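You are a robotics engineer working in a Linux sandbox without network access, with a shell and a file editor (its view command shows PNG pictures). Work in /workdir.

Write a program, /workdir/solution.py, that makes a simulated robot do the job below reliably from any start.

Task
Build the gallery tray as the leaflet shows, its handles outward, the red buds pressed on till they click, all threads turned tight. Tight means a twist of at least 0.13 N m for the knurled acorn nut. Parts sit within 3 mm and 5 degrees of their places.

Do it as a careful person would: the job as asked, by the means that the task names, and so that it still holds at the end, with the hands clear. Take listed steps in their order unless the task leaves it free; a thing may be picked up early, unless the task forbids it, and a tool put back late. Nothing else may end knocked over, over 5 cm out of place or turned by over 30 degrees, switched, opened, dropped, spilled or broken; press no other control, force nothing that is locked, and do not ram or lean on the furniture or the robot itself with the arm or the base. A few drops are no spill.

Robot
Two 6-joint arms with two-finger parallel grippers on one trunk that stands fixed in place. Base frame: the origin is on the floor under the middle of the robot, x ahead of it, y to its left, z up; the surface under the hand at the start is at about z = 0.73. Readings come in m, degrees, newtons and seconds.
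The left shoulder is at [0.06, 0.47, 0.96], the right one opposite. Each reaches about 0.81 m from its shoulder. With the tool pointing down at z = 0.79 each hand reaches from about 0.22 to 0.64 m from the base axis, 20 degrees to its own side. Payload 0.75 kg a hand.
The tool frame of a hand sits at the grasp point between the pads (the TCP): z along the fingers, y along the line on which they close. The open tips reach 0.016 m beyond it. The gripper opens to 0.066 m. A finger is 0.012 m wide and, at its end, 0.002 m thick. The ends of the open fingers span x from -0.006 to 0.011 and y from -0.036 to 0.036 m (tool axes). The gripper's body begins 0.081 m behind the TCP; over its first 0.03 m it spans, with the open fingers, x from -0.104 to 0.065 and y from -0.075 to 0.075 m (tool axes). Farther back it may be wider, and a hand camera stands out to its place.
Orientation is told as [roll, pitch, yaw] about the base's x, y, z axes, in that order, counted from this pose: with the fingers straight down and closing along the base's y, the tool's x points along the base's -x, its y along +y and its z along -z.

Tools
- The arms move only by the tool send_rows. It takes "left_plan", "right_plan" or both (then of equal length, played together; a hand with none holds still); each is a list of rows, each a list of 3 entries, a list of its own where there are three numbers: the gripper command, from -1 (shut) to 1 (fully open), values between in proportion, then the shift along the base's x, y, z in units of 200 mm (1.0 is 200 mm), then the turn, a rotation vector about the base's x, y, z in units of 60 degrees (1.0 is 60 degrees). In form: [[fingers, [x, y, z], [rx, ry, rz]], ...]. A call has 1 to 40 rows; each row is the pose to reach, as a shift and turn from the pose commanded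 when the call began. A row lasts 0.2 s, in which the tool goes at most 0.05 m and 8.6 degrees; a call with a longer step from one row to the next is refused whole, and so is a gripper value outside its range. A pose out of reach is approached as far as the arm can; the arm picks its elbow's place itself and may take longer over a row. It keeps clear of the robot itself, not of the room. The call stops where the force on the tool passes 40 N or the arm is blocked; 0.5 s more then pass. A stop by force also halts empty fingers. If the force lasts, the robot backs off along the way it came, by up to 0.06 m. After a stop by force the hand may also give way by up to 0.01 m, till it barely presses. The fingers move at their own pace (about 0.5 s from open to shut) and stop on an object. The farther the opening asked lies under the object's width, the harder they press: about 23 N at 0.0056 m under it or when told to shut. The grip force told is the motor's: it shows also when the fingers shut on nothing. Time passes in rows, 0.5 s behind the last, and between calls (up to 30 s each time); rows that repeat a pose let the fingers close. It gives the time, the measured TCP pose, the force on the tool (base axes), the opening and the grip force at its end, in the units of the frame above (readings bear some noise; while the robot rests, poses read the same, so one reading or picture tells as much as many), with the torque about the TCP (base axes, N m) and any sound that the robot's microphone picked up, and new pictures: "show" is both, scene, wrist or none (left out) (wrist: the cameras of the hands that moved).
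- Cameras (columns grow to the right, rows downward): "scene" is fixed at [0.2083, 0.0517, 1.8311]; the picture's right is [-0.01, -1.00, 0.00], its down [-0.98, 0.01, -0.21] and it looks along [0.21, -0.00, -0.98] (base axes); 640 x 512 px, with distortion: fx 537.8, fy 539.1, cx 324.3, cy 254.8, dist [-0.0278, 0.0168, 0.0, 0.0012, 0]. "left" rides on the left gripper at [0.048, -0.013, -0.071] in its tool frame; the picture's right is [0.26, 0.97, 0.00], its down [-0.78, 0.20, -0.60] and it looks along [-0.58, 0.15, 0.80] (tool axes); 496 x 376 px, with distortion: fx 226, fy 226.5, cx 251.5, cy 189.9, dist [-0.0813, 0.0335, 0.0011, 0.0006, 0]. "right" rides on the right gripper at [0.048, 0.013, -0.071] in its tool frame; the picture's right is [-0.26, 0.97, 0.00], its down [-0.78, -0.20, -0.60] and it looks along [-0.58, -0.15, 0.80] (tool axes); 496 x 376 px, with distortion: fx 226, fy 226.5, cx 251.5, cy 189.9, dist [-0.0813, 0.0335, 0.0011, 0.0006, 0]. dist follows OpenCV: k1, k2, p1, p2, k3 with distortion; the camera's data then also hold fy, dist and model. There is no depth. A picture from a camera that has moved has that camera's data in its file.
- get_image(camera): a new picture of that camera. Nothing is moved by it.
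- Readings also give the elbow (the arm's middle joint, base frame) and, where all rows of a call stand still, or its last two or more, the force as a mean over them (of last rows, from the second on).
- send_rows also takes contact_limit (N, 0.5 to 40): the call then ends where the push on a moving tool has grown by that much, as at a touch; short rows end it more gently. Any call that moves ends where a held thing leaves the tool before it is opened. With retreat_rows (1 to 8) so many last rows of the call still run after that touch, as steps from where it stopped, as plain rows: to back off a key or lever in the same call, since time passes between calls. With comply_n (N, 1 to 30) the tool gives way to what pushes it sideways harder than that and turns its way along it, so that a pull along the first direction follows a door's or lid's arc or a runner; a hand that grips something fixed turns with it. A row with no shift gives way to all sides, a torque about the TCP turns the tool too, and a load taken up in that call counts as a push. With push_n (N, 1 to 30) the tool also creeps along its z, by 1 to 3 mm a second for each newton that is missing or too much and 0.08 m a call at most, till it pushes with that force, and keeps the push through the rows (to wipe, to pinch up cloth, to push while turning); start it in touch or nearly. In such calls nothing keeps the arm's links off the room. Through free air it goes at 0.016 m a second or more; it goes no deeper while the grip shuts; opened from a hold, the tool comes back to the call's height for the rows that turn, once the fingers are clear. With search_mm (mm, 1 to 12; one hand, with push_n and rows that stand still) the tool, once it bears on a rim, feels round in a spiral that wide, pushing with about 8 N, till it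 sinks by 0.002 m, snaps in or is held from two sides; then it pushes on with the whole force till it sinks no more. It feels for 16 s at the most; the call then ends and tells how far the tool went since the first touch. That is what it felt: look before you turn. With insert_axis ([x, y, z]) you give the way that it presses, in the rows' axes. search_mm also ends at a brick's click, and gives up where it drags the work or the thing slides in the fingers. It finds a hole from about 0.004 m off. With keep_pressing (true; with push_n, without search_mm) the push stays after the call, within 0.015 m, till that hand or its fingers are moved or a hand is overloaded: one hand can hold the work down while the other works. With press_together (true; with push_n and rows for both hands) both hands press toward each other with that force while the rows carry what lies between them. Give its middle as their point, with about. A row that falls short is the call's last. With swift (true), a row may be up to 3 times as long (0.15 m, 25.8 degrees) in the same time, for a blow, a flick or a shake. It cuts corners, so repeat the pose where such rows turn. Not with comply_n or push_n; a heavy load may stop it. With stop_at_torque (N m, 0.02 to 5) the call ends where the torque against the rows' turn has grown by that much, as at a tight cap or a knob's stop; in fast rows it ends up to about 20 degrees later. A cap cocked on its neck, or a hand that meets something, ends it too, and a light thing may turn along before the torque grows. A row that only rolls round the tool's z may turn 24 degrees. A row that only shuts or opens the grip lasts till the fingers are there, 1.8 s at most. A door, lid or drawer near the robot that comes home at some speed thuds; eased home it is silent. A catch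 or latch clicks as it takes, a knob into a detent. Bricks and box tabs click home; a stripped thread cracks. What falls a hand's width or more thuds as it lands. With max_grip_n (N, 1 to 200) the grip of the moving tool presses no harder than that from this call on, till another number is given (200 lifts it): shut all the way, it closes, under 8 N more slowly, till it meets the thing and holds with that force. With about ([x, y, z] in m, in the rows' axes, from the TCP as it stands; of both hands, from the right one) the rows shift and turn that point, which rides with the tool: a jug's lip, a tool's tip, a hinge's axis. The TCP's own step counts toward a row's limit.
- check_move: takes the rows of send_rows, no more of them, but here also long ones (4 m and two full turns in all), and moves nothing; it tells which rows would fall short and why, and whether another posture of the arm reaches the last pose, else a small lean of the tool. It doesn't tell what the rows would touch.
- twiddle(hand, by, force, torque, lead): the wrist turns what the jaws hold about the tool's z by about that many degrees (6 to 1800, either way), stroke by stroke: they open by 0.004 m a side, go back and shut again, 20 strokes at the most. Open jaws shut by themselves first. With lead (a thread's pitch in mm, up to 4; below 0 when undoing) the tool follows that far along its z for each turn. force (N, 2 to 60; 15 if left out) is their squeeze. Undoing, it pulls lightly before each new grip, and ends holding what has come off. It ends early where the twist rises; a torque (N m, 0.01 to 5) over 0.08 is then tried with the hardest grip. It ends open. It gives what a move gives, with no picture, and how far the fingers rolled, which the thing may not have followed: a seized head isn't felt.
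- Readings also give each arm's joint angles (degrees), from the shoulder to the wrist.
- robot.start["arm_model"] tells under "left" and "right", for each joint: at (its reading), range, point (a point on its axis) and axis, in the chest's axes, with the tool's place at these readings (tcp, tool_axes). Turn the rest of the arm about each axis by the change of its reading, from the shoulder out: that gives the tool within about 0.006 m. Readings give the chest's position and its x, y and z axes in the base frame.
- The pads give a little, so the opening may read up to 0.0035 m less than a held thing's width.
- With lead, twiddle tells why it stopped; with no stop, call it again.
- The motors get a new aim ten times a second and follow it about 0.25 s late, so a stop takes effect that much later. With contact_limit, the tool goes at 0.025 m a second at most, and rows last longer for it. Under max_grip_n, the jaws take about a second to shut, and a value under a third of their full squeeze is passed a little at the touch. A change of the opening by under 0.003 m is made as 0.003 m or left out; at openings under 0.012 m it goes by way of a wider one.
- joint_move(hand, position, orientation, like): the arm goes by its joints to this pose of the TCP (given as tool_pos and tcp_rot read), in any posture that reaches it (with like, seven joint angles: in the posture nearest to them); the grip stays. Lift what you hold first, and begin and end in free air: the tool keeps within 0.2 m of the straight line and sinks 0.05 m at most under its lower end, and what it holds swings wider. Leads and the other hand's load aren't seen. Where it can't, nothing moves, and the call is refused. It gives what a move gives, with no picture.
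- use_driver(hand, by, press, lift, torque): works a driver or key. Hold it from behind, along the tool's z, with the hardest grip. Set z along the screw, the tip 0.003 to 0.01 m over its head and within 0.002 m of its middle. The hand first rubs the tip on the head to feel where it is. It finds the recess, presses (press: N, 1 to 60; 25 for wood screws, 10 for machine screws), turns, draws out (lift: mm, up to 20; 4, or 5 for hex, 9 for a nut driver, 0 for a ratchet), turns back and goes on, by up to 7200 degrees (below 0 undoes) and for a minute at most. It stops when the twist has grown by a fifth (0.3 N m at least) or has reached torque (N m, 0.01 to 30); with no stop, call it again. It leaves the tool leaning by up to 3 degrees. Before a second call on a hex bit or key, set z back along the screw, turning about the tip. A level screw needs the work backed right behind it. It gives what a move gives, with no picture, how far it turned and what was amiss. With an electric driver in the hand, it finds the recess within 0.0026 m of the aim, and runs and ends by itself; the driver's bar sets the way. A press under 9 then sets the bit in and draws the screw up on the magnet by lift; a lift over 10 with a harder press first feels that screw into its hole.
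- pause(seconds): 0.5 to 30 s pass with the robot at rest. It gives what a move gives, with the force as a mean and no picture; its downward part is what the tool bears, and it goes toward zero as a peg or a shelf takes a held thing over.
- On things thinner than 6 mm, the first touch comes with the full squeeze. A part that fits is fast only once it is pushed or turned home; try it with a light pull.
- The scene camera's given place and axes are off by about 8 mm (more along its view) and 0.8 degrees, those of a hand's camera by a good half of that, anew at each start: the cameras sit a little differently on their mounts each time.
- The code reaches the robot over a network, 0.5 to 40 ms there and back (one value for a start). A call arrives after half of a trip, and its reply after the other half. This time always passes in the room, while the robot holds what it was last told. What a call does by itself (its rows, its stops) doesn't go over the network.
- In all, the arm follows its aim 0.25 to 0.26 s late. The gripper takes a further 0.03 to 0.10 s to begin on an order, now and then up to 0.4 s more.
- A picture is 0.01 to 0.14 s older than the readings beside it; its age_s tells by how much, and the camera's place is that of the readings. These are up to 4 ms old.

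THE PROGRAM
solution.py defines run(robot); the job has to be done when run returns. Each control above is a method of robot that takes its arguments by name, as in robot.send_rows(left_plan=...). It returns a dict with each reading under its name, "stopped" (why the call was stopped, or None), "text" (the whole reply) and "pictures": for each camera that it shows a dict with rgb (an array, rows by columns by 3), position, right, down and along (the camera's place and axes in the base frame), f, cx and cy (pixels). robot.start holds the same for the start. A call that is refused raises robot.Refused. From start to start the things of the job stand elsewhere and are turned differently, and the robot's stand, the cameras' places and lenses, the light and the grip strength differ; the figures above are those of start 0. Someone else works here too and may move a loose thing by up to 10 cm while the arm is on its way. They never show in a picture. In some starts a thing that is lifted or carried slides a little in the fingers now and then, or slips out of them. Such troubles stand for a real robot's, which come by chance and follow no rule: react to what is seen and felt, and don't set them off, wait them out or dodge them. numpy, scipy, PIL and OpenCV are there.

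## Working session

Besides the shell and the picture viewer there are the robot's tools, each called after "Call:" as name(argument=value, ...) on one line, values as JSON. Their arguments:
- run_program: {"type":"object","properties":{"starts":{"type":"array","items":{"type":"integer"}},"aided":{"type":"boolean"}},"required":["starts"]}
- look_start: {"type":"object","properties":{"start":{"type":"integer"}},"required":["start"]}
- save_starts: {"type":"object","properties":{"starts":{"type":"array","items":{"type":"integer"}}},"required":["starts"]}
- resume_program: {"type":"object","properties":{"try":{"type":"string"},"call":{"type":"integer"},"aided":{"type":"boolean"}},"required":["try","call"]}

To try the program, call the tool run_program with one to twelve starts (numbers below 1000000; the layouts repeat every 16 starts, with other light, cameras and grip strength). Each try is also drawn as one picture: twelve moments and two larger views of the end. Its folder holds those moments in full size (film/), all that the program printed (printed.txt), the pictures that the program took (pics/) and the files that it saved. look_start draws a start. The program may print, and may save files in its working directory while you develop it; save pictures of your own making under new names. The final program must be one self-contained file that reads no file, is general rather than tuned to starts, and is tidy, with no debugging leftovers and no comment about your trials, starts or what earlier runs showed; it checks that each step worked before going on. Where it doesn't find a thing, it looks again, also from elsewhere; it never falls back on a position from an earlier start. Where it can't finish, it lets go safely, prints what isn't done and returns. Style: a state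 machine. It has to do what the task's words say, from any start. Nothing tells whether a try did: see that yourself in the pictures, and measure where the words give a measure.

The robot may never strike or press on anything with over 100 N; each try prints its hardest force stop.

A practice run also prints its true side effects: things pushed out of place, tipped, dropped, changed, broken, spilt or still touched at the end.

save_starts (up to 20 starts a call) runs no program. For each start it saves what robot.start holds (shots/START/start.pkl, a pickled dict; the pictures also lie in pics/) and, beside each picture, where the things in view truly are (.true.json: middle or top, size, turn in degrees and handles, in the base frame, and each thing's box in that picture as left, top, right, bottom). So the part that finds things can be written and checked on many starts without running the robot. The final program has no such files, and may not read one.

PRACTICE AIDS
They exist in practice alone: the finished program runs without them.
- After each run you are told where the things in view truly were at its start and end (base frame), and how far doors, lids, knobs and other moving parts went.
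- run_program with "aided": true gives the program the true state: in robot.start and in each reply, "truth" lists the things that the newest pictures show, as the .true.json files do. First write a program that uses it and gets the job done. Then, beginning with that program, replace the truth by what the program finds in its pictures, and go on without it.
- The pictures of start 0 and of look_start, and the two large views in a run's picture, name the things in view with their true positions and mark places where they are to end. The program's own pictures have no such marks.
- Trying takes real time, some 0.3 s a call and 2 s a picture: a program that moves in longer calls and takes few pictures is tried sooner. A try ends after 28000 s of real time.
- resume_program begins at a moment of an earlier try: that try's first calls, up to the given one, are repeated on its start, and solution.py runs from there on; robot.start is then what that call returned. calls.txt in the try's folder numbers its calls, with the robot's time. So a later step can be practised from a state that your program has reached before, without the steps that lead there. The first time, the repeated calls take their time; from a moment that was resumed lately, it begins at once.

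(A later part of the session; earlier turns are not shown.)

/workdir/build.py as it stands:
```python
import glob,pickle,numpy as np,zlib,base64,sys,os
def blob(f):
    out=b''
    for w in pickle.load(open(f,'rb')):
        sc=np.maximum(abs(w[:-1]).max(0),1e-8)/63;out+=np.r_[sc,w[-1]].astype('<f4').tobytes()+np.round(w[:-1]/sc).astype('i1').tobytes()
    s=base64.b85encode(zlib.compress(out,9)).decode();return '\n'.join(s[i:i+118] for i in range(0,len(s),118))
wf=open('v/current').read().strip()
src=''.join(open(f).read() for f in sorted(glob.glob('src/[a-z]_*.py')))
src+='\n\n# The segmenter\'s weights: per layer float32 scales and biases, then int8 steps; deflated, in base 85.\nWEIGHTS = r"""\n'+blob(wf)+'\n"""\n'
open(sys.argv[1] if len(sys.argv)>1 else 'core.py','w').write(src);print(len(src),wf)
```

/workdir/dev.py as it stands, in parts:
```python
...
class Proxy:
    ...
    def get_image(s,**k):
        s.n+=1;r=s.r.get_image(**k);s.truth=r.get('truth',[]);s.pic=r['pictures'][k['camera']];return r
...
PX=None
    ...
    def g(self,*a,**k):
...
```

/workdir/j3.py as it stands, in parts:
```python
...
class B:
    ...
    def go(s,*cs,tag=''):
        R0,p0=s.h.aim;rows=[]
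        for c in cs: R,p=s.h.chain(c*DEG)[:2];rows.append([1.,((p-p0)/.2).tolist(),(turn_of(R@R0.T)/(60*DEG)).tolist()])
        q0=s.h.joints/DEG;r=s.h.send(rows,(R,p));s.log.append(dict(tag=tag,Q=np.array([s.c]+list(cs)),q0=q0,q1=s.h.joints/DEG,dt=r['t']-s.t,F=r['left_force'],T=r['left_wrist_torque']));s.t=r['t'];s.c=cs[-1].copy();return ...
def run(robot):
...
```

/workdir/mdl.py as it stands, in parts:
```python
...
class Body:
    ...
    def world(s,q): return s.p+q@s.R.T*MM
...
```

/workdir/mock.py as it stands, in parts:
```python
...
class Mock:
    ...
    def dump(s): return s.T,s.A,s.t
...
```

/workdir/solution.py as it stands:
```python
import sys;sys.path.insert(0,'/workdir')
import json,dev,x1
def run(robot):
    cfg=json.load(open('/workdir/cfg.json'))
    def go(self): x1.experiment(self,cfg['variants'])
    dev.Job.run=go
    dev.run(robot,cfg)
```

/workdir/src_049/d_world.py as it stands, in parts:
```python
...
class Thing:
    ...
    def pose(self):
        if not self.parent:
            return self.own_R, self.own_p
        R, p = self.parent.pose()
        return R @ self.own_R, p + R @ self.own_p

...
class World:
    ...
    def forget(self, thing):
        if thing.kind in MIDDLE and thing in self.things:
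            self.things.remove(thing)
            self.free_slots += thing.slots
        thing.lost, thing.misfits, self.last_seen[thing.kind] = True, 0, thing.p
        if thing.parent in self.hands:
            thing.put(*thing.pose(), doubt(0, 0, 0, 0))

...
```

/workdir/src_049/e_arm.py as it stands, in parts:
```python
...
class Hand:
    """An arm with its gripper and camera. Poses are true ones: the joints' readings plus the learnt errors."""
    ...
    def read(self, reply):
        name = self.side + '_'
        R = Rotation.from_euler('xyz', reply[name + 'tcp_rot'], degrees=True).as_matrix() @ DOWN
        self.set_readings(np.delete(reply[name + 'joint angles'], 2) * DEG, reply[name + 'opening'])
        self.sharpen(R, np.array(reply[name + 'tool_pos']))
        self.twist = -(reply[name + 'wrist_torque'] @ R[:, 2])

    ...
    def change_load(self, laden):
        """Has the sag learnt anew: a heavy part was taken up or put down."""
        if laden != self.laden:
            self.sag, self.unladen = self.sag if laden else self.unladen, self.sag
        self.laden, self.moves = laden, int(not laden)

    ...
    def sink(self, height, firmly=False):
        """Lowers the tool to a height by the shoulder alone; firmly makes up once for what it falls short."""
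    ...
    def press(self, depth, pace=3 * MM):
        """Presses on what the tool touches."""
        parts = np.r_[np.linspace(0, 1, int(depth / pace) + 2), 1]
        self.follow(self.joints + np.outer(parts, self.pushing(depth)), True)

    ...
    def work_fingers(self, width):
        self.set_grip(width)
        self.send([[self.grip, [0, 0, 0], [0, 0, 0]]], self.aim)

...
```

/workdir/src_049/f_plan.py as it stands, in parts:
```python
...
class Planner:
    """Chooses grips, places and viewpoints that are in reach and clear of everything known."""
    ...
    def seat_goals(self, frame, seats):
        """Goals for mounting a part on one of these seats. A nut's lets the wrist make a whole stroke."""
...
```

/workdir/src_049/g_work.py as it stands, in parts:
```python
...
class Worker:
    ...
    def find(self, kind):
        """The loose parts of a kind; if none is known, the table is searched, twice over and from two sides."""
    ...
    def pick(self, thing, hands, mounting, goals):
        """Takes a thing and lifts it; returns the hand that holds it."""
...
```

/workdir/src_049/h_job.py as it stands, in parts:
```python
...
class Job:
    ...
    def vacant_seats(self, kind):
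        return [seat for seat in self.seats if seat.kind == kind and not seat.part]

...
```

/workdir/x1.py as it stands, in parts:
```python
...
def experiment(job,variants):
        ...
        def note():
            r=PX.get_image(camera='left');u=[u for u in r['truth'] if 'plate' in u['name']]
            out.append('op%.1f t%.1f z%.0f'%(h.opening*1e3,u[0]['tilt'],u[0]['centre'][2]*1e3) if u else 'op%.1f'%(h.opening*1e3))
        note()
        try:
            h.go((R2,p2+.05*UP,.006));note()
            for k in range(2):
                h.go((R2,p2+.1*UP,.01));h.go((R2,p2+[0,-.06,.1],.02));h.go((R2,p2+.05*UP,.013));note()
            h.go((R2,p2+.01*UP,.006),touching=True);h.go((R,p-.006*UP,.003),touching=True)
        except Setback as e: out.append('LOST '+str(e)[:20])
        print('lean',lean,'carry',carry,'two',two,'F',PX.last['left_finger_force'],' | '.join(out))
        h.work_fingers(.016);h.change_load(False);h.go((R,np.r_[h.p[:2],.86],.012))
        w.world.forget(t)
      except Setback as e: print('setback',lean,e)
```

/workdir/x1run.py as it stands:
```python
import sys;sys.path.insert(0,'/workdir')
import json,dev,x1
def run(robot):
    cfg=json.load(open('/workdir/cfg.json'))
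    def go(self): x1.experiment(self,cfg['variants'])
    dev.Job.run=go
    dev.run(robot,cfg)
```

```bash
cd /workdir; cat src/d_world.py
```

```text
# ---------------------------------------------------------------- what is where

# How near in height (mm) and tilt (degrees) a thing must seem to resting to be taken as doing so.
SETTLING = {'frame': (3, 3), 'plate': (3, 3), 'handle': (3, 6), 'baluster': (5, 26), 'nut': (5, 28), 'bud': (5, 28),
            'rosette': (3, 12)}


def doubt(sideways, upward, tilt, yaw):
    """A pose's covariance in the base's axes from spreads in mm and degrees."""
    return np.diag(np.array([sideways * MM, sideways * MM, upward * MM, tilt * DEG, tilt * DEG, yaw * DEG]) ** 2)


def carried(jacobian, lever):
    """The Jacobian of a pose that rides on another at this lever."""
    return np.r_[jacobian[:3] - skew(lever) @ jacobian[3:], jacobian[3:]]


def doubt_about(axes, lever, shifts, turns):
    """The covariance of a pose that may shift (mm) along these axes and turn (degrees) about a point at -lever."""
    J = carried(np.kron(np.eye(2), axes), lever) * np.r_[np.array(shifts) * MM, np.array(turns) * DEG]
    return J @ J.T


class Thing:
    """A rigid thing whose pose is held relative to its parent: the base (None), a hand or the frame."""

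    def __init__(self, world, kind, R, p, covariance, parent=None):
        self.world, self.kind, self.slots = world, kind, world.take_slots(6)
        self.lost, self.failures, self.misfits, self.spurned = False, 0, 0, []
        self.put(R, p, covariance, parent)

    def put(self, R, p, covariance, parent=None):
        base_R, base_p = parent.pose() if parent else (np.eye(3), np.zeros(3))
        self.parent, self.own_R, self.own_p = parent, base_R.T @ R, (p - base_p) @ base_R
        self.world.covariance[self.slots] = self.world.covariance[:, self.slots] = 0
        self.loosen(covariance)

    def loosen(self, covariance):
        axes = np.kron(np.eye(2), self.parent.R if self.parent else np.eye(3))
        self.world.covariance[np.ix_(self.slots, self.slots)] += axes.T @ covariance @ axes

    def pose(self):
        if not self.parent:
            return self.own_R, self.own_p
        R, p = self.parent.pose()
        return R @ self.own_R, p + R @ self.own_p

    @property
    def R(self):
        return self.pose()[0]

    @property
    def p(self):
        return self.pose()[1]

    @property
    def middle(self):
        R, p = self.pose()
        return p + R @ MIDDLE[self.kind] if self.kind in MIDDLE else p

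    def model(self):
        return (self.kind, *self.pose())

    def cloud(self):
        R, p = self.pose()
        return CLOUDS[self.kind] @ R.T + p

    def jacobian(self):
        if self.parent:
            R = self.parent.R
            J = carried(self.parent.jacobian(), R @ self.own_p)
        else:
            R, J = np.eye(3), np.zeros((6, len(self.world.covariance)))
        J[:, self.slots] += np.kron(np.eye(2), R)
        return J

    def correct(self, change):
        self.own_p, self.own_R = self.own_p + change[:3], turn(change[3:]) @ self.own_R


class World:
    """One Kalman filter over the arms' errors, the cameras' mounts and the poses of all things."""

    def __init__(self):
        self.covariance, self.corrected = np.zeros((300, 300)), np.zeros(300)
        self.free_slots = list(range(300))
        self.hands, self.things, self.mat, self.last_seen = [], [], None, {}

    def take_slots(self, count):
        taken, self.free_slots = self.free_slots[:count], self.free_slots[count:]
        return taken

    def add(self, kind, R, p, covariance):
        self.things.append(Thing(self, kind, R, p, covariance))
        return self.things[-1]

    def forget(self, thing):
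        if thing.kind in MIDDLE and thing in self.things:
            self.things.remove(thing)
            self.free_slots += thing.slots
        thing.lost, thing.misfits, self.last_seen[thing.kind] = True, 0, thing.p
        if thing.parent in self.hands:
            thing.put(*thing.pose(), doubt(0, 0, 0, 0))

    def known(self, *kinds):
        return [t for t in self.things if (t.kind in kinds or not kinds) and not t.lost
                and not (t.parent and t.parent.lost)]

    def loose(self, *kinds):
        return [t for t in self.known(*kinds) if not t.parent]

    def inside_mat(self, p):
        """How far points lie within the mat's edges."""
        return (BOARD - abs((p - self.mat.p) @ self.mat.R)[..., :2]).min(-1)

    def floor_at(self, p, margin=0.):
        """The height of the plate, the mat or the table under points; plate and mat count as wider by margin."""
        floor = np.where(self.inside_mat(p) > -margin, MAT_TOP, TABLE_TOP)
        for plate in self.known('plate'):
            if plate.parent not in self.hands:
                own = (p - plate.p) @ plate.R
                height = plate.p[2] + own[..., :2] @ plate.R[2, :2] + 2.2 * MM
                within = (np.array([.132, .092]) - abs(own[..., :2])).min(-1)
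                floor = np.where(within > np.where(p[..., 2] > height - .01, -margin, .009), height, floor)
        return floor

    def ground(self, points):
        """The height of the mat or the table if all these points are over the one or the other."""
        inside = self.inside_mat(points)
        return MAT_TOP if inside.min() > 0 else TABLE_TOP if inside.max() < -2 * MM else np.inf

    def rest(self, thing):
        """If the thing stands or lies wholly on the mat or on the table, it has a resting tilt and that height."""
        R, p = thing.pose()
        floor, J = self.ground(FEET[thing.kind] @ R.T + p), thing.jacobian()
        height, tilt = SETTLING[thing.kind]
        up = max((rot_y(roll * DEG)[2] for roll in (RESTING_ROLLS if thing.kind == 'handle' else [0])), key=R[2].dot)
        drop = p[2] + (CLOUDS[thing.kind] @ up).min() - floor
        if abs(drop) < height * MM and R[2] @ up > np.cos(tilt * DEG):
            information = np.diag([(.3 * MM) ** -2] + [((.6 if thing.kind in MIDDLE else .1) * DEG) ** -2] * 2)
            self.measure(J[2:5], information, information @ [-drop, *np.cross(R @ up, UP)[:2]])
        elif thing.kind in ('baluster', 'nut', 'bud'):
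            cloud = thing.cloud()
            lowest = cloud[cloud[:, 2].argmin()]
            drop = lowest[2] - self.ground(np.array([thing.middle + side * .008 * R[:, 2] for side in (1, -1)]))
            lean = min(np.array(RESTING_TILTS[thing.kind]) * DEG - tilt_of(R), key=abs)
            if abs(drop) < 7 * MM and abs(lean) < 17 * DEG:
                rows = np.array([carried(J, lowest - p)[2], unit(np.cross(UP, R[:, 2])) @ J[3:]])
                information = np.diag([(1 * MM) ** -2, ((3 if thing.kind == 'baluster' else 8) * DEG) ** -2])
                self.measure(rows, information, information @ [-drop, lean])

    def measure(self, J, information, pull):
        cross = self.covariance @ J.T
        gain = cross @ np.linalg.inv(np.eye(len(J)) + information @ J @ cross)
        self.covariance -= gain @ information @ cross.T
        self.covariance = (self.covariance + self.covariance.T) / 2
        self.correct(gain @ pull)

    def correct(self, change):
        self.corrected += change
        for node in self.hands + [h.camera for h in self.hands] + self.things + [self.mat] * bool(self.mat):
            node.correct(change[node.slots])

    @contextmanager
    def looking_back(self):
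        """Afterwards the hands stand again as they do now, whichever earlier views were entered."""
        now = [(hand, hand.joints, hand.opening) for hand in self.hands]
        try:
            yield
        finally:
            for hand, joints, opening in now:
                hand.stand_at(joints, opening)

    def enter(self, view):
        """Sets the view's hand as it stood when the picture was taken."""
        view.hand.stand_at(view.joints, view.opening)
        view.R, view.eye = view.hand.camera.pose()

    def models(self, view, without=None):
        things = [t for t in self.known() + view.hand.fingers if t is not without]
        return [t.model() for t in things if t.kind not in RADIUS or view.shows(t.middle, -60)]

    def relative(self, view, thing):
        """The Jacobian and the covariance of a thing's pose as the camera sees it."""
        J = thing.jacobian() - carried(view.hand.camera.jacobian(), thing.p - view.eye)
        return J, J @ self.covariance @ J.T + doubt(.03, .03, .02, .02)

    def of_tray(self, thing):
        return isinstance(thing.parent, Thing) or thing.kind == 'frame' and not thing.parent

    def track(self, view, thing):
        """Measures a known thing in the view; follows it if it was nudged and forgets it if it is gone."""
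        view.R, view.eye = view.hand.camera.pose()
        small, fixed = thing.kind in RADIUS, thing is self.mat or thing in view.hand.fingers
        J, spread = self.relative(view, thing)
        setting = self.models(view, thing), .33 if small else .5, bool(thing.parent)
        fit = Fit(view, thing.model(), spread, *setting)
        if not fit.size:
            return fit
        if (fit.share < .6 or fit.strain > 22) and not fixed and not self.of_tray(thing):
            aloft = thing.parent or thing.p[2] > MAT_TOP + .012
            nudge = doubt(4, 3, 12, 20) if small else doubt(4, 4, 5, 3) if aloft else doubt(6, .5, .4, 3)
            second = Fit(view, thing.model(), spread + nudge, *setting)
            better = second.share > max(.6, fit.share + (.12 if fit.strain < 22 else -.05))
            if better and second.size > (8 if small else 20):
                thing.loosen(nudge)
                fit = second
            fit.present = max(fit.present, second.present if second.share > .45 else 0)
        fit.taken = fit.share > .5 and fit.strain < 40
        if fit.taken:
            self.measure(J, fit.information, fit.pull)
        elif small and not thing.parent and view.misses(thing.cloud()):
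            self.forget(thing)
        return fit

    def track_tray(self, view, frame):
        """Measures frame, plate and rail; takes them to have been nudged if, together, they then fit much better."""
        members = [t for kind in LARGE[:3] for t in self.known(kind) if frame in (t, t.parent)]
        covariance, corrected = self.covariance.copy(), self.corrected.copy()

        def attempt(nudge):
            self.correct(corrected - self.corrected)
            self.covariance = covariance.copy()
            frame.loosen(nudge)
            fits = {t: self.track(view, t) for t in members}
            size = sum(fit.size for fit in fits.values())
            return sum(fit.size * fit.share * (fit.strain < 40) for fit in fits.values()) / (size + 1e-9), size, fits

        nudges = doubt(0, 0, 0, 0), doubt(1.3, .2, .1, .5), doubt(6, .5, .4, 3)
        share, size, fits = attempt(nudges[0])
        if share > .58 or size < 40:
            return fits
        shares = [max(share, .4)] + [attempt(nudge)[0] - margin for nudge, margin in zip(nudges[1:], (.07, .17))]
        return attempt(nudges[np.argmax(shares)])[2]

    def judge(self, thing, fits):
        """Forgets a large part if its place is bare, or if view after view disagrees with it and all that it bears."""
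        fits = [fit for t, fit in fits.items() if thing in (t, t.parent) and t.kind not in RADIUS]
        size, agreeing, bare = np.sum([[f.size, f.size * f.share, f.size * f.bare] for f in fits] + [[0, 0, 0]], 0)
        if size > (45 if thing.kind == 'handle' else 90):
            thing.misfits = 0 if agreeing > .45 * size else thing.misfits + (agreeing < .3 * size)
            if agreeing < .25 * size and bare > .55 * size or thing.misfits > 2:
                self.forget(thing)

    def observe(self, view):
        """Takes in all that a view shows; returns the fit of each thing in it."""
        self.enter(view)
        fits = {thing: self.track(view, thing) for thing in view.hand.fingers + [self.mat]}
        for frame in self.loose('frame'):
            fits.update(self.track_tray(view, frame))
        for thing in sorted(self.known(), key=lambda t: (t.parent is view.hand, (*LARGE, t.kind).index(t.kind))):
            if thing not in fits and (thing.kind not in RADIUS or view.shows(thing.middle, -10)):
                fits[thing] = self.track(view, thing)
        self.enter(view)
        if not any(t.kind in LARGE[:3] and (t.lost or t.parent in self.hands) for t in self.things):
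            for thing in self.loose(*LARGE):
                self.judge(thing, fits)
        for thing in self.loose(*MIDDLE):
            fit, distance = fits.get(thing), norm(thing.p - view.eye)
            deceptive = thing.kind == 'bud' or thing.kind == 'handle' and distance < .17
            if fit and fit.size and distance < .26 and (fit.share < (.85 if thing.kind in RADIUS else .6) or deceptive):
                fits[thing] = self.reconsider(view, thing) or fit
        for kind in MIDDLE:
            if kind in RADIUS or len(self.known(kind)) < COUNT[kind]:
                self.spot(view, kind)
        for thing in self.loose(*FEET):
            self.rest(thing)
        return {t: fit for t, fit in fits.items() if fit.size}

    def resting_poses(self, kind, eye, ray):
        """The poses, with their doubts, in which a part whose middle lies on this ray may rest."""
        def at_height(z):
            return eye + ray * (z - eye[2]) / ray[2]

        floors = {round(float(self.floor_at(at_height(MAT_TOP + z * MM), margin * MM)), 3)
                  for z, margin in ((8, -10), (8, 10), (32, -5))}
        spread = doubt(3, 1.5 * len(floors), 5 * len(floors), 12)
        if kind == 'handle':
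            turns = [rot_z(yaw * DEG) @ rot_y(roll * DEG) for roll in RESTING_ROLLS for yaw in range(0, 360, 15)]
            heights = [t.cloud()[:, 2].max() for t in self.known(*LARGE[:3])
                       if np.linalg.norm(t.cloud() - at_height(t.p[2] + .015), axis=1).min() < .045]
            floors |= {round(z, 2) for top in heights for z in (top, top - .025) if z > MAT_TOP + .005}
            spread = doubt(5, 8, 10, 8) if len(floors) > 2 else doubt(4, 2, 1.2 * len(floors) ** 2, 8)
        else:
            spans = {180: 1, 90: 180 if kind in ('baluster', 'rosette') else 360}
            turns = [np.eye(3)] + [rot_z(yaw * DEG) @ rot_y(tilt * DEG) for tilt in RESTING_TILTS[kind]
                                   for yaw in range(0, spans.get(tilt, 360), 30)]
        for R, floor in product(turns, floors):
            rise = -((CLOUDS[kind] - MIDDLE[kind]) @ R[2]).min()
            yield R, at_height(floor + rise) - R @ MIDDLE[kind], spread

    def guess(self, view, kind, pixel, others, rival=None):
        """The best pose of a part near this pixel, with its doubt; None if none fits or beats the rival."""
        ray, small = view.rays(pixel)[0], kind in RADIUS
        distance = (MAT_TOP + 8 * MM - view.eye[2]) / min(ray[2], -1e-3)
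        if not .05 < distance < .36 or self.inside_mat(view.eye + ray * distance) < -.14:
            return None
        half = int(view.focal[0] / 2 * (.017 if small else .066) / distance / (ray @ view.R[:, 2]) ** 1.5) + 2
< truncated lines 301-360 >
...           return
            row, column = np.array(np.unravel_index(depth.argmax(), depth.shape)) - 1
            rows, columns = np.mgrid[:mask.shape[0], :mask.shape[1]]
            blob = np.hypot(rows - row, columns - column) <= (1.5 if kind in RADIUS else 11) * depth.max() + 1
            if kind == 'handle':
                row, column = rows[blob & mask].mean(), columns[blob & mask].mean()
            large_enough = kind in RADIUS or (blob & mask).sum() > 120
            found = large_enough and self.guess(view, kind, np.array([column, row]) * 2 + .5, self.models(view))
            if found and len(self.free_slots) > 30:
                for old in self.loose(*RADIUS):
                    if norm(old.middle - found[1] - found[0] @ MIDDLE[kind]) < 12 * MM:
                        self.forget(old)
                self.track(view, self.add(kind, *found))
            mask &= ~blob

    def plan_view(self, views, layers, step):
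        """For each (class, height) a map from above, over all views: 1 where it shows, -1 where it doesn't."""
        x, y = np.meshgrid(np.arange(.05, .9, step), np.arange(-.75, .85, step), indexing='ij')
        maps = []
        for wanted, height in layers:
            points, total, weight = np.stack([x, y, np.full(x.shape, height)], -1), 0, .15
            for view in views:
                self.enter(view)
                cells = ((view.project(points) - .5) / 2).astype('f4')
                against = view.chances[OTHER] + (wanted != MAT) * view.chances[MAT]
                near = view.shows(points) * np.minimum(.3 / np.linalg.norm(points - view.eye, axis=-1), 1) ** 4
                pro, contra = (cv2.remap(m, cells, None, cv2.INTER_LINEAR) for m in (view.chances[wanted], against))
                total, weight = total + near * (pro - contra), weight + near * (pro + contra)
            maps.append(total / weight)
        return np.dstack(maps).astype('f4'), np.array([x[0, 0], y[0, 0]])

    def match(self, kind, views, layers, floor, step, yaws):
        """The level pose at which a large part fits the views best, and the share of it that they confirm."""
        evidence, corner = self.plan_view(views, [(c, floor + z) for c, z in layers], step)
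        for thing in self.known(kind):
            for x, y in (thing.cloud()[:, :2] - corner) / step:
                cv2.circle(evidence, (int(y), int(x)), 2, (0,) * 4, -1)
        half = int(np.linalg.norm(CLOUDS[kind][:, :2], axis=1).max() / step) + 1
        x, y = np.mgrid[-half:half + 1, -half:half + 1] * step
        rays = unit(np.c_[x.ravel(), y.ravel(), np.full(x.size, -3.)])
        met = cast([(kind, np.eye(3), np.zeros(3))], 3 * UP, rays)[1].reshape(x.shape)
        stencil = (met[..., None] == [c for c, _ in layers]).astype('f4')
        evidence, best = np.pad(evidence, ((half, half), (half, half), (0, 0))), (-1,)
        for yaw in yaws:
            turned = cv2.warpAffine(stencil, cv2.getRotationMatrix2D((half, half), yaw, 1), x.shape)
            scores = cv2.matchTemplate(evidence, turned.reshape(stencil.shape), cv2.TM_CCORR) / stencil.sum()
            if scores.max() > best[0]:
                best = scores.max(), rot_z(yaw * DEG), np.r_[
                    corner + step * np.array(np.unravel_index(scores.argmax(), scores.shape)), floor]
        return best

    def calibrate(self, views):
        """Finds the mat and the large parts in the first views and, by them, the errors of arms and cameras."""
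        score, R, p = self.match('mat', views, [(MAT, 0)], MAT_TOP, 8 * MM, range(0, 180, 3))
        if score < .25:
            return False
        self.mat = Thing(self, 'mat', R, p, doubt(20, .1, .03, 2))
        start = self.covariance.copy()
        lasting = [slot for hand in self.hands for slot in hand.slots[:9] + hand.camera.slots]
        for round_ in range(6):
            if round_ >= 3:
                self.locate_missing(views, LARGE)
            self.covariance = start.copy()
            for thing in self.things:
                thing.loosen(doubt(6, 4, 2.5, 2))
            drift = np.linalg.solve(start[np.ix_(lasting, lasting)], self.corrected[lasting])
            for view in views:
                self.enter(view)
                for thing in view.hand.fingers + [self.mat] + self.known():
                    self.track(view, thing)
            self.correct(-self.covariance[:, lasting] @ drift)
        return True

    def locate_missing(self, views, kinds):
        for kind in kinds:
            while sum(t.kind == kind and not t.lost for t in self.things) < COUNT[kind] and self.locate(kind, views):
                pass

    def trial(self, kind, R, p, views):
        """Fits a large part to the views from a rough pose; returns how well they then bear it out, and the pose."""
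        worth = {}
        for view in 2 * sorted(views, key=lambda v: norm(v.eye - p))[:4]:
            self.enter(view)
            fit = Fit(view, (kind, R, p), doubt(8, 12, 8, 4), self.models(view))
            R, p = (fit.R, fit.p) if fit.share > .35 else (R, p)
            worth[view] = fit.size * (fit.share - .5)
        return sum(worth.values()), R, p

    def locate(self, kind, views):
        """Looks in the views for a large part that isn't known; returns whether it found one.

        One that was lost may have dropped, and may lie aslant on other things.
        """
        layers = {'frame': [(FRAME_TOP, 22 * MM)], 'plate': [(FLOOR, 2.5 * MM)], 'rail': [(RAIL_TOP, 12 * MM)],
                  'handle': [(HANDLE_TOP, 8 * MM), (LOOP, 23 * MM)]}[kind]
        yaws = range(0, 360, 8) if kind == 'handle' else range(0, 180, 4)
        old = next((t for t in self.things if t.kind == kind and t.lost), None)
        load = [t for t in self.things if t.kind == 'plate' and old and t.parent is old]
        if load:
            score, R, p = self.match('plate', views, [(FLOOR, 24 * MM)], MAT_TOP, 3 * MM, yaws)
            R = R if R[:, 0] @ old.R[:, 0] > 0 else rot_z(np.pi) @ R
        else:
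            floors = MAT_TOP + .025 * np.arange(4 if old else 1)
            matches = [self.match(kind, views, layers, floor, 3 * MM, yaws) for floor in floors]
            score, R, p = max(matches, key=lambda found: found[0])
        if score < .2:
            return False
        if old and not load:
            slants = [np.eye(3)] + [turn(12 * DEG * level(angle * DEG)) for angle in range(0, 360, 90)]
            starts = [(slant @ R, p) for _, R, p in matches for slant in slants]
            starts += [(old.R, old.p - drop * UP) for drop in (0, .015, .03)]
            _, R, p = max((self.trial(kind, R, p, views) for R, p in starts), key=lambda found: found[0])
        spread = doubt(6, 8, 5, 3) if old else doubt(4, 4, 4 if kind == 'handle' else 2.5, 3)
        thing = old or self.add(kind, R, p, spread)
        thing.lost = False
        for _ in range(2):
            thing.put(R, p, spread)
            fits = []
            for view in sorted(views, key=lambda v: norm(v.eye - p)):
                self.enter(view)
                fits += [self.track(view, t) for t in load + [thing]]
            R, p = thing.pose()
        if sum(f.size * f.share for f in fits) < max(.5 * sum(f.size for f in fits), 40):
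            self.forget(thing)
        return not thing.lost
```

```bash
cd /workdir; cat > x2.py <<'EOF'
"""experiment: plate holds with the real pick and variations"""
from dev import *
import dev,core
def experiment(job,variants):
    w=job.worker;h=w.left;P=w.planner;PX=dev.PX
    for v in variants:
      relax=Hand.relax;wf=Hand.work_fingers;lg=Planner.large_grips;info={}
      try:
        core.LEANS['plate']=(v.get('lean',10),18,0)
        t=w.find('plate')[0];t.spurned=[];t.failures=0
        if not v.get('relax',1): Hand.relax=lambda self:None
        def shut(self,width):
            if width is None:
                if v.get('push'): self.press(v['push']*MM)
                if v.get('two'): wf(self,v['two']*MM);self.sink(self.p[2]-v.get('deeper',2)*MM)
                tip=(self.p+self.R@TIP-t.p)@t.R;info['tip']=np.round(tip*1e3,1);info['lean']=np.round((self.R[:,2]@t.R)/DEG,0)[:2];info['Fz']=PX.last['left_force'][2]
            wf(self,width)
            if width is None: info['op0']=round(self.opening*1e3,1);info['z1']=round(((self.p+self.R@TIP-t.p)@t.R)[2]*1e3,1)
        Hand.work_fingers=shut
        if v.get('flat'): Planner.large_grips=lambda *a:(g for g in lg(*a) if g.cost<.2)
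        out=[]
        def note():
            r=PX.get_image(camera='left');u=[u for u in r['truth'] if 'plate' in u['name']]
            out.append('op%.1f t%.1f z%.0f'%(h.opening*1e3,u[0]['tilt'],u[0]['centre'][2]*1e3) if u else 'op%.1f'%(h.opening*1e3))
        try:
            w.pick(t,[h],True,lambda _:P.seat_goals(w.frame,job.vacant_seats('plate')))
            Hand.work_fingers=wf;Hand.relax=relax
            note();R2,p2=h.pose();R,p=h.picked_at
            for k in range(2):
                h.go((R2,p2+.05*UP,.01));h.go((R2,p2+[0,-.06,.05],.02));h.go((R2,p2,.013));note()
            h.go((R2,p+.01*UP,.006),touching=True);h.go((R,p-.006*UP,.003),touching=True)
        except Setback as e: out.append('LOST '+str(e)[:50])
        Hand.work_fingers=wf
        print(v,info,'F',PX.last['left_finger_force'],' | '.join(out))
        h.held=None;h.work_fingers(.016);h.change_load(False);h.go((h.R,np.r_[h.p[:2],.86],.012))
        w.world.forget(t)
      except Setback as e: print('setback',v,e)
      finally: Hand.work_fingers=wf;Hand.relax=relax;Planner.large_grips=lg
EOF
sed 's/x1/x2/g' x1run.py > x2run.py; cp x2run.py solution.py; python build.py >/dev/null; ls -la core.py; cat > cfg.json <<'EOF'
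{"resume":"/workdir/runs/044_start87/ck/0055.pkl","steps":0,"snap":0,"variants":[{},{"relax":0},{"flat":1},{"relax":0,"flat":1},{"relax":0,"push":3},{"relax":0,"lean":14},{"lean":14},{"relax":0,"two":7,"deeper":2}]}
EOF
```

```text
-rw-r--r-- 1 agent agent 455839 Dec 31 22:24 core.py
```

Call:
resume_program(try="044_start87", call=55, aided=true)

```text
start 87: the program ran to its end; ended at 246 s after 106 calls; force stops 0; side effects: none; picture: runs/050_start87/film.png
truly, at the start (base frame, m): cast foot frame middle [0.59, 0.045, 0.779], turned -90.0 degrees; chased oblong plate middle [0.59, 0.338, 0.747], turned -90.0 degrees; baluster middle [0.453, 0.175, 0.755], turned -90.0 degrees; baluster middle [0.362, 0.093, 0.755], turned -64.0 degrees; baluster middle [0.363, 0.283, 0.755], turned -147.0 degrees; baluster middle [0.331, 0.241, 0.738], turned -82.0 degrees; baluster middle [0.401, 0.168, 0.755], turned 3.0 degrees; baluster middle [0.337, 0.321, 0.738], turned 91.0 degrees; gallery rail middle [0.59, -0.252, 0.751], turned -90.0 degrees; scroll handle middle [0.412, -0.39, 0.756], turned -56.0 degrees; scroll handle middle [0.437, 0.449, 0.756], turned 179.0 degrees; rosette middle [0.468, -0.077, 0.744], turned -60.0 degrees; rosette middle [0.355, -0.02, 0.741], turned 13.0 degrees; knurled acorn nut middle [0.391, 0.023, 0.749], turned -171.0 degrees; knurled acorn nut middle [0.436, -0.247, 0.749], turned 172.0 degrees; knurled acorn nut middle [0.473, -0.167, 0.749], turned -59.0 degrees
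truly, at the end (base frame, m): cast foot frame middle [0.59, 0.045, 0.779], turned -90.0 degrees; chased oblong plate middle [0.584, 0.339, 0.747], turned -90.0 degrees; baluster middle [0.398, 0.226, 0.755], turned -105.0 degrees; baluster middle [0.362, 0.093, 0.755], turned -64.0 degrees; baluster middle [0.363, 0.283, 0.755], turned -147.0 degrees; baluster middle [0.331, 0.241, 0.738], turned -82.0 degrees; baluster middle [0.401, 0.168, 0.755], turned 3.0 degrees; baluster middle [0.337, 0.321, 0.738], turned 91.0 degrees; gallery rail middle [0.59, -0.252, 0.751], turned -90.0 degrees; scroll handle middle [0.412, -0.39, 0.756], turned -56.0 degrees; scroll handle middle [0.376, 0.427, 0.756], turned 180.0 degrees; rosette middle [0.468, -0.077, 0.744], turned -60.0 degrees; rosette middle [0.355, -0.02, 0.741], turned 13.0 degrees; knurled acorn nut middle [0.391, 0.026, 0.749], turned 99.0 degrees; knurled acorn nut middle [0.436, -0.245, 0.749], turned 83.0 degrees; knurled acorn nut middle [0.47, -0.168, 0.749], turned -148.0 degrees
{} {'tip': array([-0.5, 89.2,  2.5]), 'lean': array([ -8., -10.]), 'Fz': 2.3, 'op0': 4.3, 'z1': np.float64(3.4)} F 19.6 LOST stopped in row 11 (left hand): the held thing left
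{'relax': 0} {'tip': array([-1.7, 90.5,  2.4]), 'lean': array([ -8., -10.]), 'Fz': 2.9, 'op0': 4.3, 'z1': np.float64(3.1)} F 17.9 op5.9 t6.0 z781 | LOST stopped in row 2 (left hand): the held thing left 
{'flat': 1} {} F 0.1 LOST there is no way to take the plate
{'relax': 0, 'flat': 1} {} F 0.0 LOST there is no way to take the plate
{'relax': 0, 'push': 3} {'tip': array([-0.9, 90.8,  2.2]), 'lean': array([ -8., -10.]), 'Fz': 5.4, 'op0': 4.3, 'z1': np.float64(3.0)} F 19.7 op5.5 t4.0 z784 | LOST stopped in row 5 (left hand): the held thing left 
{'relax': 0, 'lean': 14} {'tip': array([-1.4, 90.2,  2.7]), 'lean': array([ -8., -14.]), 'Fz': 5.3, 'op0': 5.1, 'z1': np.float64(2.8)} F 25.2 op5.1 t1.0 z792 | op5.1 t1.0 z794 | op5.1 t1.0 z794
{'lean': 14} {'tip': array([-1.4, 90.4,  2.5]), 'lean': array([ -8., -14.]), 'Fz': 2.2, 'op0': 4.7, 'z1': np.float64(2.5)} F 18.4 LOST stopped in row 9 (left hand): the held thing left 
{'relax': 0, 'two': 7, 'deeper': 2} {'tip': array([-0.8, 88.9,  3.2]), 'lean': array([ -8., -10.]), 'Fz': 6.4, 'op0': 4.3, 'z1': np.float64(3.5)} F 19.5 LOST stopped in row 11 (left hand): the held thing left
state plate calls 161 sim 246s real 264s cpu 12s setbacks 0
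```

```bash
cd /workdir; python - <<'EOF'
import re
s=open('x2.py').read()
s=s.replace("core.LEANS['plate']=(v.get('lean',10),18,0)","core.LEANS['plate']=(v.get('lean',10),18,0);core.DROOP['plate']=(v.get('lo',9),23)")
s=s.replace("lambda _:P.seat_goals(w.frame,job.vacant_seats('plate'))","lambda _:None if v.get('flat') else P.seat_goals(w.frame,job.vacant_seats('plate'))")
s=s.replace("info['z1']=round(((self.p+self.R@TIP-t.p)@t.R)[2]*1e3,1)","info['z1']=float(round(((self.p+self.R@TIP-t.p)@t.R)[2]*1e3,1));info['F']=PX.last['left_force']")
s=s.replace("print(v,info,'F',PX.last['left_finger_force'],' | '.join(out))","print(v,*info.values(),' | '.join(out))")
s=s.replace("out.append('LOST '+str(e)[:50])","out.append('LOST '+str(e)[11:18]+str(e)[30:50])")
open('x2.py','w').write(s)
import json
V=[]
for k in range(2):
  for lean in (12,14,16,18):
    V+=[{"relax":0,"lean":lean},{"relax":0,"lean":lean,"flat":1}]
V+=[{"relax":0,"lean":16,"push":3},{"relax":0,"lean":16,"two":8},{"relax":0,"lean":18,"push":3},{"relax":0,"lean":18,"two":8}]
json.dump({"resume":"/workdir/runs/044_start87/ck/0055.pkl","steps":0,"snap":0,"variants":V},open('cfg.json','w'))
EOF
```

```text
(no output)
```

Call:
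resume_program(try="044_start87", call=55, aided=true)

```text
start 87: the program ran to its end; ended at 726 s after 433 calls; force stops 0; side effects: none; picture: runs/051_start87/film.png
truly, at the start (base frame, m): cast foot frame middle [0.59, 0.045, 0.779], turned -90.0 degrees; chased oblong plate middle [0.59, 0.338, 0.747], turned -90.0 degrees; baluster middle [0.453, 0.175, 0.755], turned -90.0 degrees; baluster middle [0.362, 0.093, 0.755], turned -64.0 degrees; baluster middle [0.363, 0.283, 0.755], turned -147.0 degrees; baluster middle [0.331, 0.241, 0.738], turned -82.0 degrees; baluster middle [0.401, 0.168, 0.755], turned 3.0 degrees; baluster middle [0.337, 0.321, 0.738], turned 91.0 degrees; gallery rail middle [0.59, -0.252, 0.751], turned -90.0 degrees; scroll handle middle [0.412, -0.39, 0.756], turned -56.0 degrees; scroll handle middle [0.437, 0.449, 0.756], turned 179.0 degrees; rosette middle [0.468, -0.077, 0.744], turned -60.0 degrees; rosette middle [0.355, -0.02, 0.741], turned 13.0 degrees; knurled acorn nut middle [0.391, 0.023, 0.749], turned -171.0 degrees; knurled acorn nut middle [0.436, -0.247, 0.749], turned 172.0 degrees; knurled acorn nut middle [0.473, -0.167, 0.749], turned -59.0 degrees
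truly, at the end (base frame, m): cast foot frame middle [0.601, -0.027, 0.779], turned -92.0 degrees; chased oblong plate middle [0.576, 0.228, 0.747], turned -93.0 degrees; baluster middle [0.398, 0.226, 0.755], turned -105.0 degrees; baluster middle [0.362, 0.093, 0.755], turned -64.0 degrees; baluster middle [0.363, 0.283, 0.755], turned -147.0 degrees; baluster middle [0.331, 0.241, 0.738], turned -82.0 degrees; baluster middle [0.401, 0.168, 0.755], turned 3.0 degrees; baluster middle [0.337, 0.321, 0.738], turned 91.0 degrees; gallery rail middle [0.592, -0.271, 0.751], turned -92.0 degrees; scroll handle middle [0.412, -0.39, 0.756], turned -56.0 degrees; scroll handle middle [0.377, 0.427, 0.756], turned 180.0 degrees; rosette middle [0.468, -0.077, 0.744], turned -60.0 degrees; rosette middle [0.354, -0.02, 0.74], turned 13.0 degrees; knurled acorn nut middle [0.391, 0.026, 0.749], turned 99.0 degrees; knurled acorn nut middle [0.436, -0.245, 0.749], turned 83.0 degrees; knurled acorn nut middle [0.47, -0.168, 0.749], turned -149.0 degrees
, 7.8] op5.1 t2.0 z788 | op5.1 t9.0 z792 | op4.7 t10.0 z793
{'relax': 0, 'lean': 16} [ 0.7 89.4  3.4] [ -8. -16.] 5.2 5.5 3.1 [-2.9, 1.1, 7.4] op5.1 t1.0 z791 | op3.9 t10.0 z772 | LOST row 4 (the held thing left 
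{'relax': 0, 'lean': 16, 'flat': 1} [-0.  90.9  1.2] [ -0. -15.] 1.7 5.1 1.3 [-0.5, 0.0, 3.4] op5.1 t5.0 z799 | op5.5 t8.0 z798 | op5.5 t10.0 z799
{'relax': 0, 'lean': 18} [-0.8 90.7  1.9] [ -8. -17.] 2.1 5.5 0.9 [-3.1, 2.0, 3.0] op5.1 t4.0 z799 | op5.1 t7.0 z802 | LOST row 5 (the held thing left 
{'relax': 0, 'lean': 18, 'flat': 1} [ 0.1 92.   2.3] [ -0. -17.] 3.2 5.5 2.2 [-2.7, 0.7, 5.1] op5.5 t4.0 z785 | op4.7 t7.0 z797 | op4.7 t9.0 z794
{'relax': 0, 'lean': 12} [-1.9 90.8  1.8] [ -8. -12.] 2.2 4.7 2.1 [0.0, 0.7, 6.7] op5.1 t1.0 z791 | op5.1 t17.0 z788 | LOST row 6 (the held thing left 
{'relax': 0, 'lean': 12, 'flat': 1} [ 0.2 91.1  1.8] [ -0. -11.] 2.5 4.7 2.1 [-1.1, 0.8, 3.9] op5.5 t6.0 z796 | op5.1 t8.0 z802 | op5.1 t10.0 z803
{'relax': 0, 'lean': 14} [-2.  89.7  1.9] [ -8. -14.] 2.6 5.1 2.8 [0.0, -0.1, 6.4] op6.6 t8.0 z790 | LOST row 6 (the held thing left 
{'relax': 0, 'lean': 14, 'flat': 1} [ 0.  90.4  0.8] [ -0. -14.] 3.3 4.7 1.6 [-1.9, 1.8, 3.6] op5.9 t7.0 z791 | op5.1 t8.0 z798 | op5.1 t10.0 z798
{'relax': 0, 'lean': 16} [-0.6 90.9  1.7] [ -8. -15.] 3.1 5.1 2.5 [-2.5, 0.8, 3.6] op5.1 t5.0 z801 | op5.5 t6.0 z799 | LOST row 4 (the held thing left 
{'relax': 0, 'lean': 16, 'flat': 1} [ 1.  90.8  1.2] [ -0. -15.] 2.3 5.1 1.0 [-1.6, 0.5, 3.6] op5.9 t6.0 z794 | op5.1 t7.0 z802 | op5.5 t9.0 z797
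{'relax': 0, 'lean': 18} [-0.7 89.8  1.8] [ -8. -18.] 2.2 5.9 1.4 [-1.2, 0.2, 2.2] op5.9 t6.0 z794 | op5.1 t8.0 z805 | op5.1 t10.0 z803
{'relax': 0, 'lean': 18, 'flat': 1} [ 0.2 90.6  2.3] [ -0. -17.] 3.9 5.5 2.5 [-2.5, 1.5, 3.3] op5.5 t4.0 z785 | op4.7 t7.0 z795 | op4.7 t9.0 z795
{'relax': 0, 'lean': 16, 'push': 3} [-1.  89.3  2.5] [ -8. -16.] 6.9 5.5 2.1 [2.2, -0.7, 8.9] op5.5 t1.0 z791 | op3.9 t10.0 z772 | LOST row 4 (the held thing left 
{'relax': 0, 'lean': 16, 'two': 8} [-0.4 90.6  1.1] [ -8. -16.] 4.8 5.1 -4.0 [-1.6, 1.8, -0.4] op7.4 t14.0 z772 | LOST row 5 (the held thing left 
{'relax': 0, 'lean': 18, 'push': 3} [-1.9 90.8  2.7] [ -8. -17.] 4.7 5.5 2.5 [0.6, -0.2, 8.4] op5.5 t3.0 z787 | op4.3 t10.0 z772 | LOST row 4 (the held thing left 
{'relax': 0, 'lean': 18, 'two': 8} [-1.  90.2  1.8] [ -8. -17.] 5.4 5.9 1.9 [-3.6, 2.8, 8.7] op5.5 t3.0 z787 | op5.9 t8.0 z787 | op5.5 t10.0 z789
state plate calls 488 sim 726s real 1507s cpu 36s setbacks 0
```

```bash
cd /workdir; head -5 runs/051_start87/printed.txt
```

```text
{'relax': 0, 'lean': 12} [-1.1 88.8  2.7] [ -8. -12.] 6.1 4.7 3.2 [-5.6, 1.6, 9.8] op5.1 t0.0 z791 | LOST row 7 (the held thing left 
{'relax': 0, 'lean': 12, 'flat': 1} [-0.5 91.   1.9] [ -0. -12.] 3.4 4.3 2.5 [-2.8, 1.1, 6.9] op5.5 t2.0 z787 | op5.9 t6.0 z786 | op5.9 t8.0 z784
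{'relax': 0, 'lean': 14} [-1.5 90.2  3. ] [ -8. -14.] 5.4 5.1 2.9 [-3.6, 1.7, 7.6] op5.1 t1.0 z793 | LOST row 9 (the held thing left 
{'relax': 0, 'lean': 14, 'flat': 1} [-0.2 89.2  2.4] [ -1. -14.] 5.2 4.7 2.4 [-3.1, 0.6, 7.8] op5.1 t2.0 z788 | op5.1 t9.0 z792 | op4.7 t10.0 z793
{'relax': 0, 'lean': 16} [ 0.7 89.4  3.4] [ -8. -16.] 5.2 5.5 3.1 [-2.9, 1.1, 7.4] op5.1 t1.0 z791 | op3.9 t10.0 z772 | LOST row 4 (the held thing left 
```

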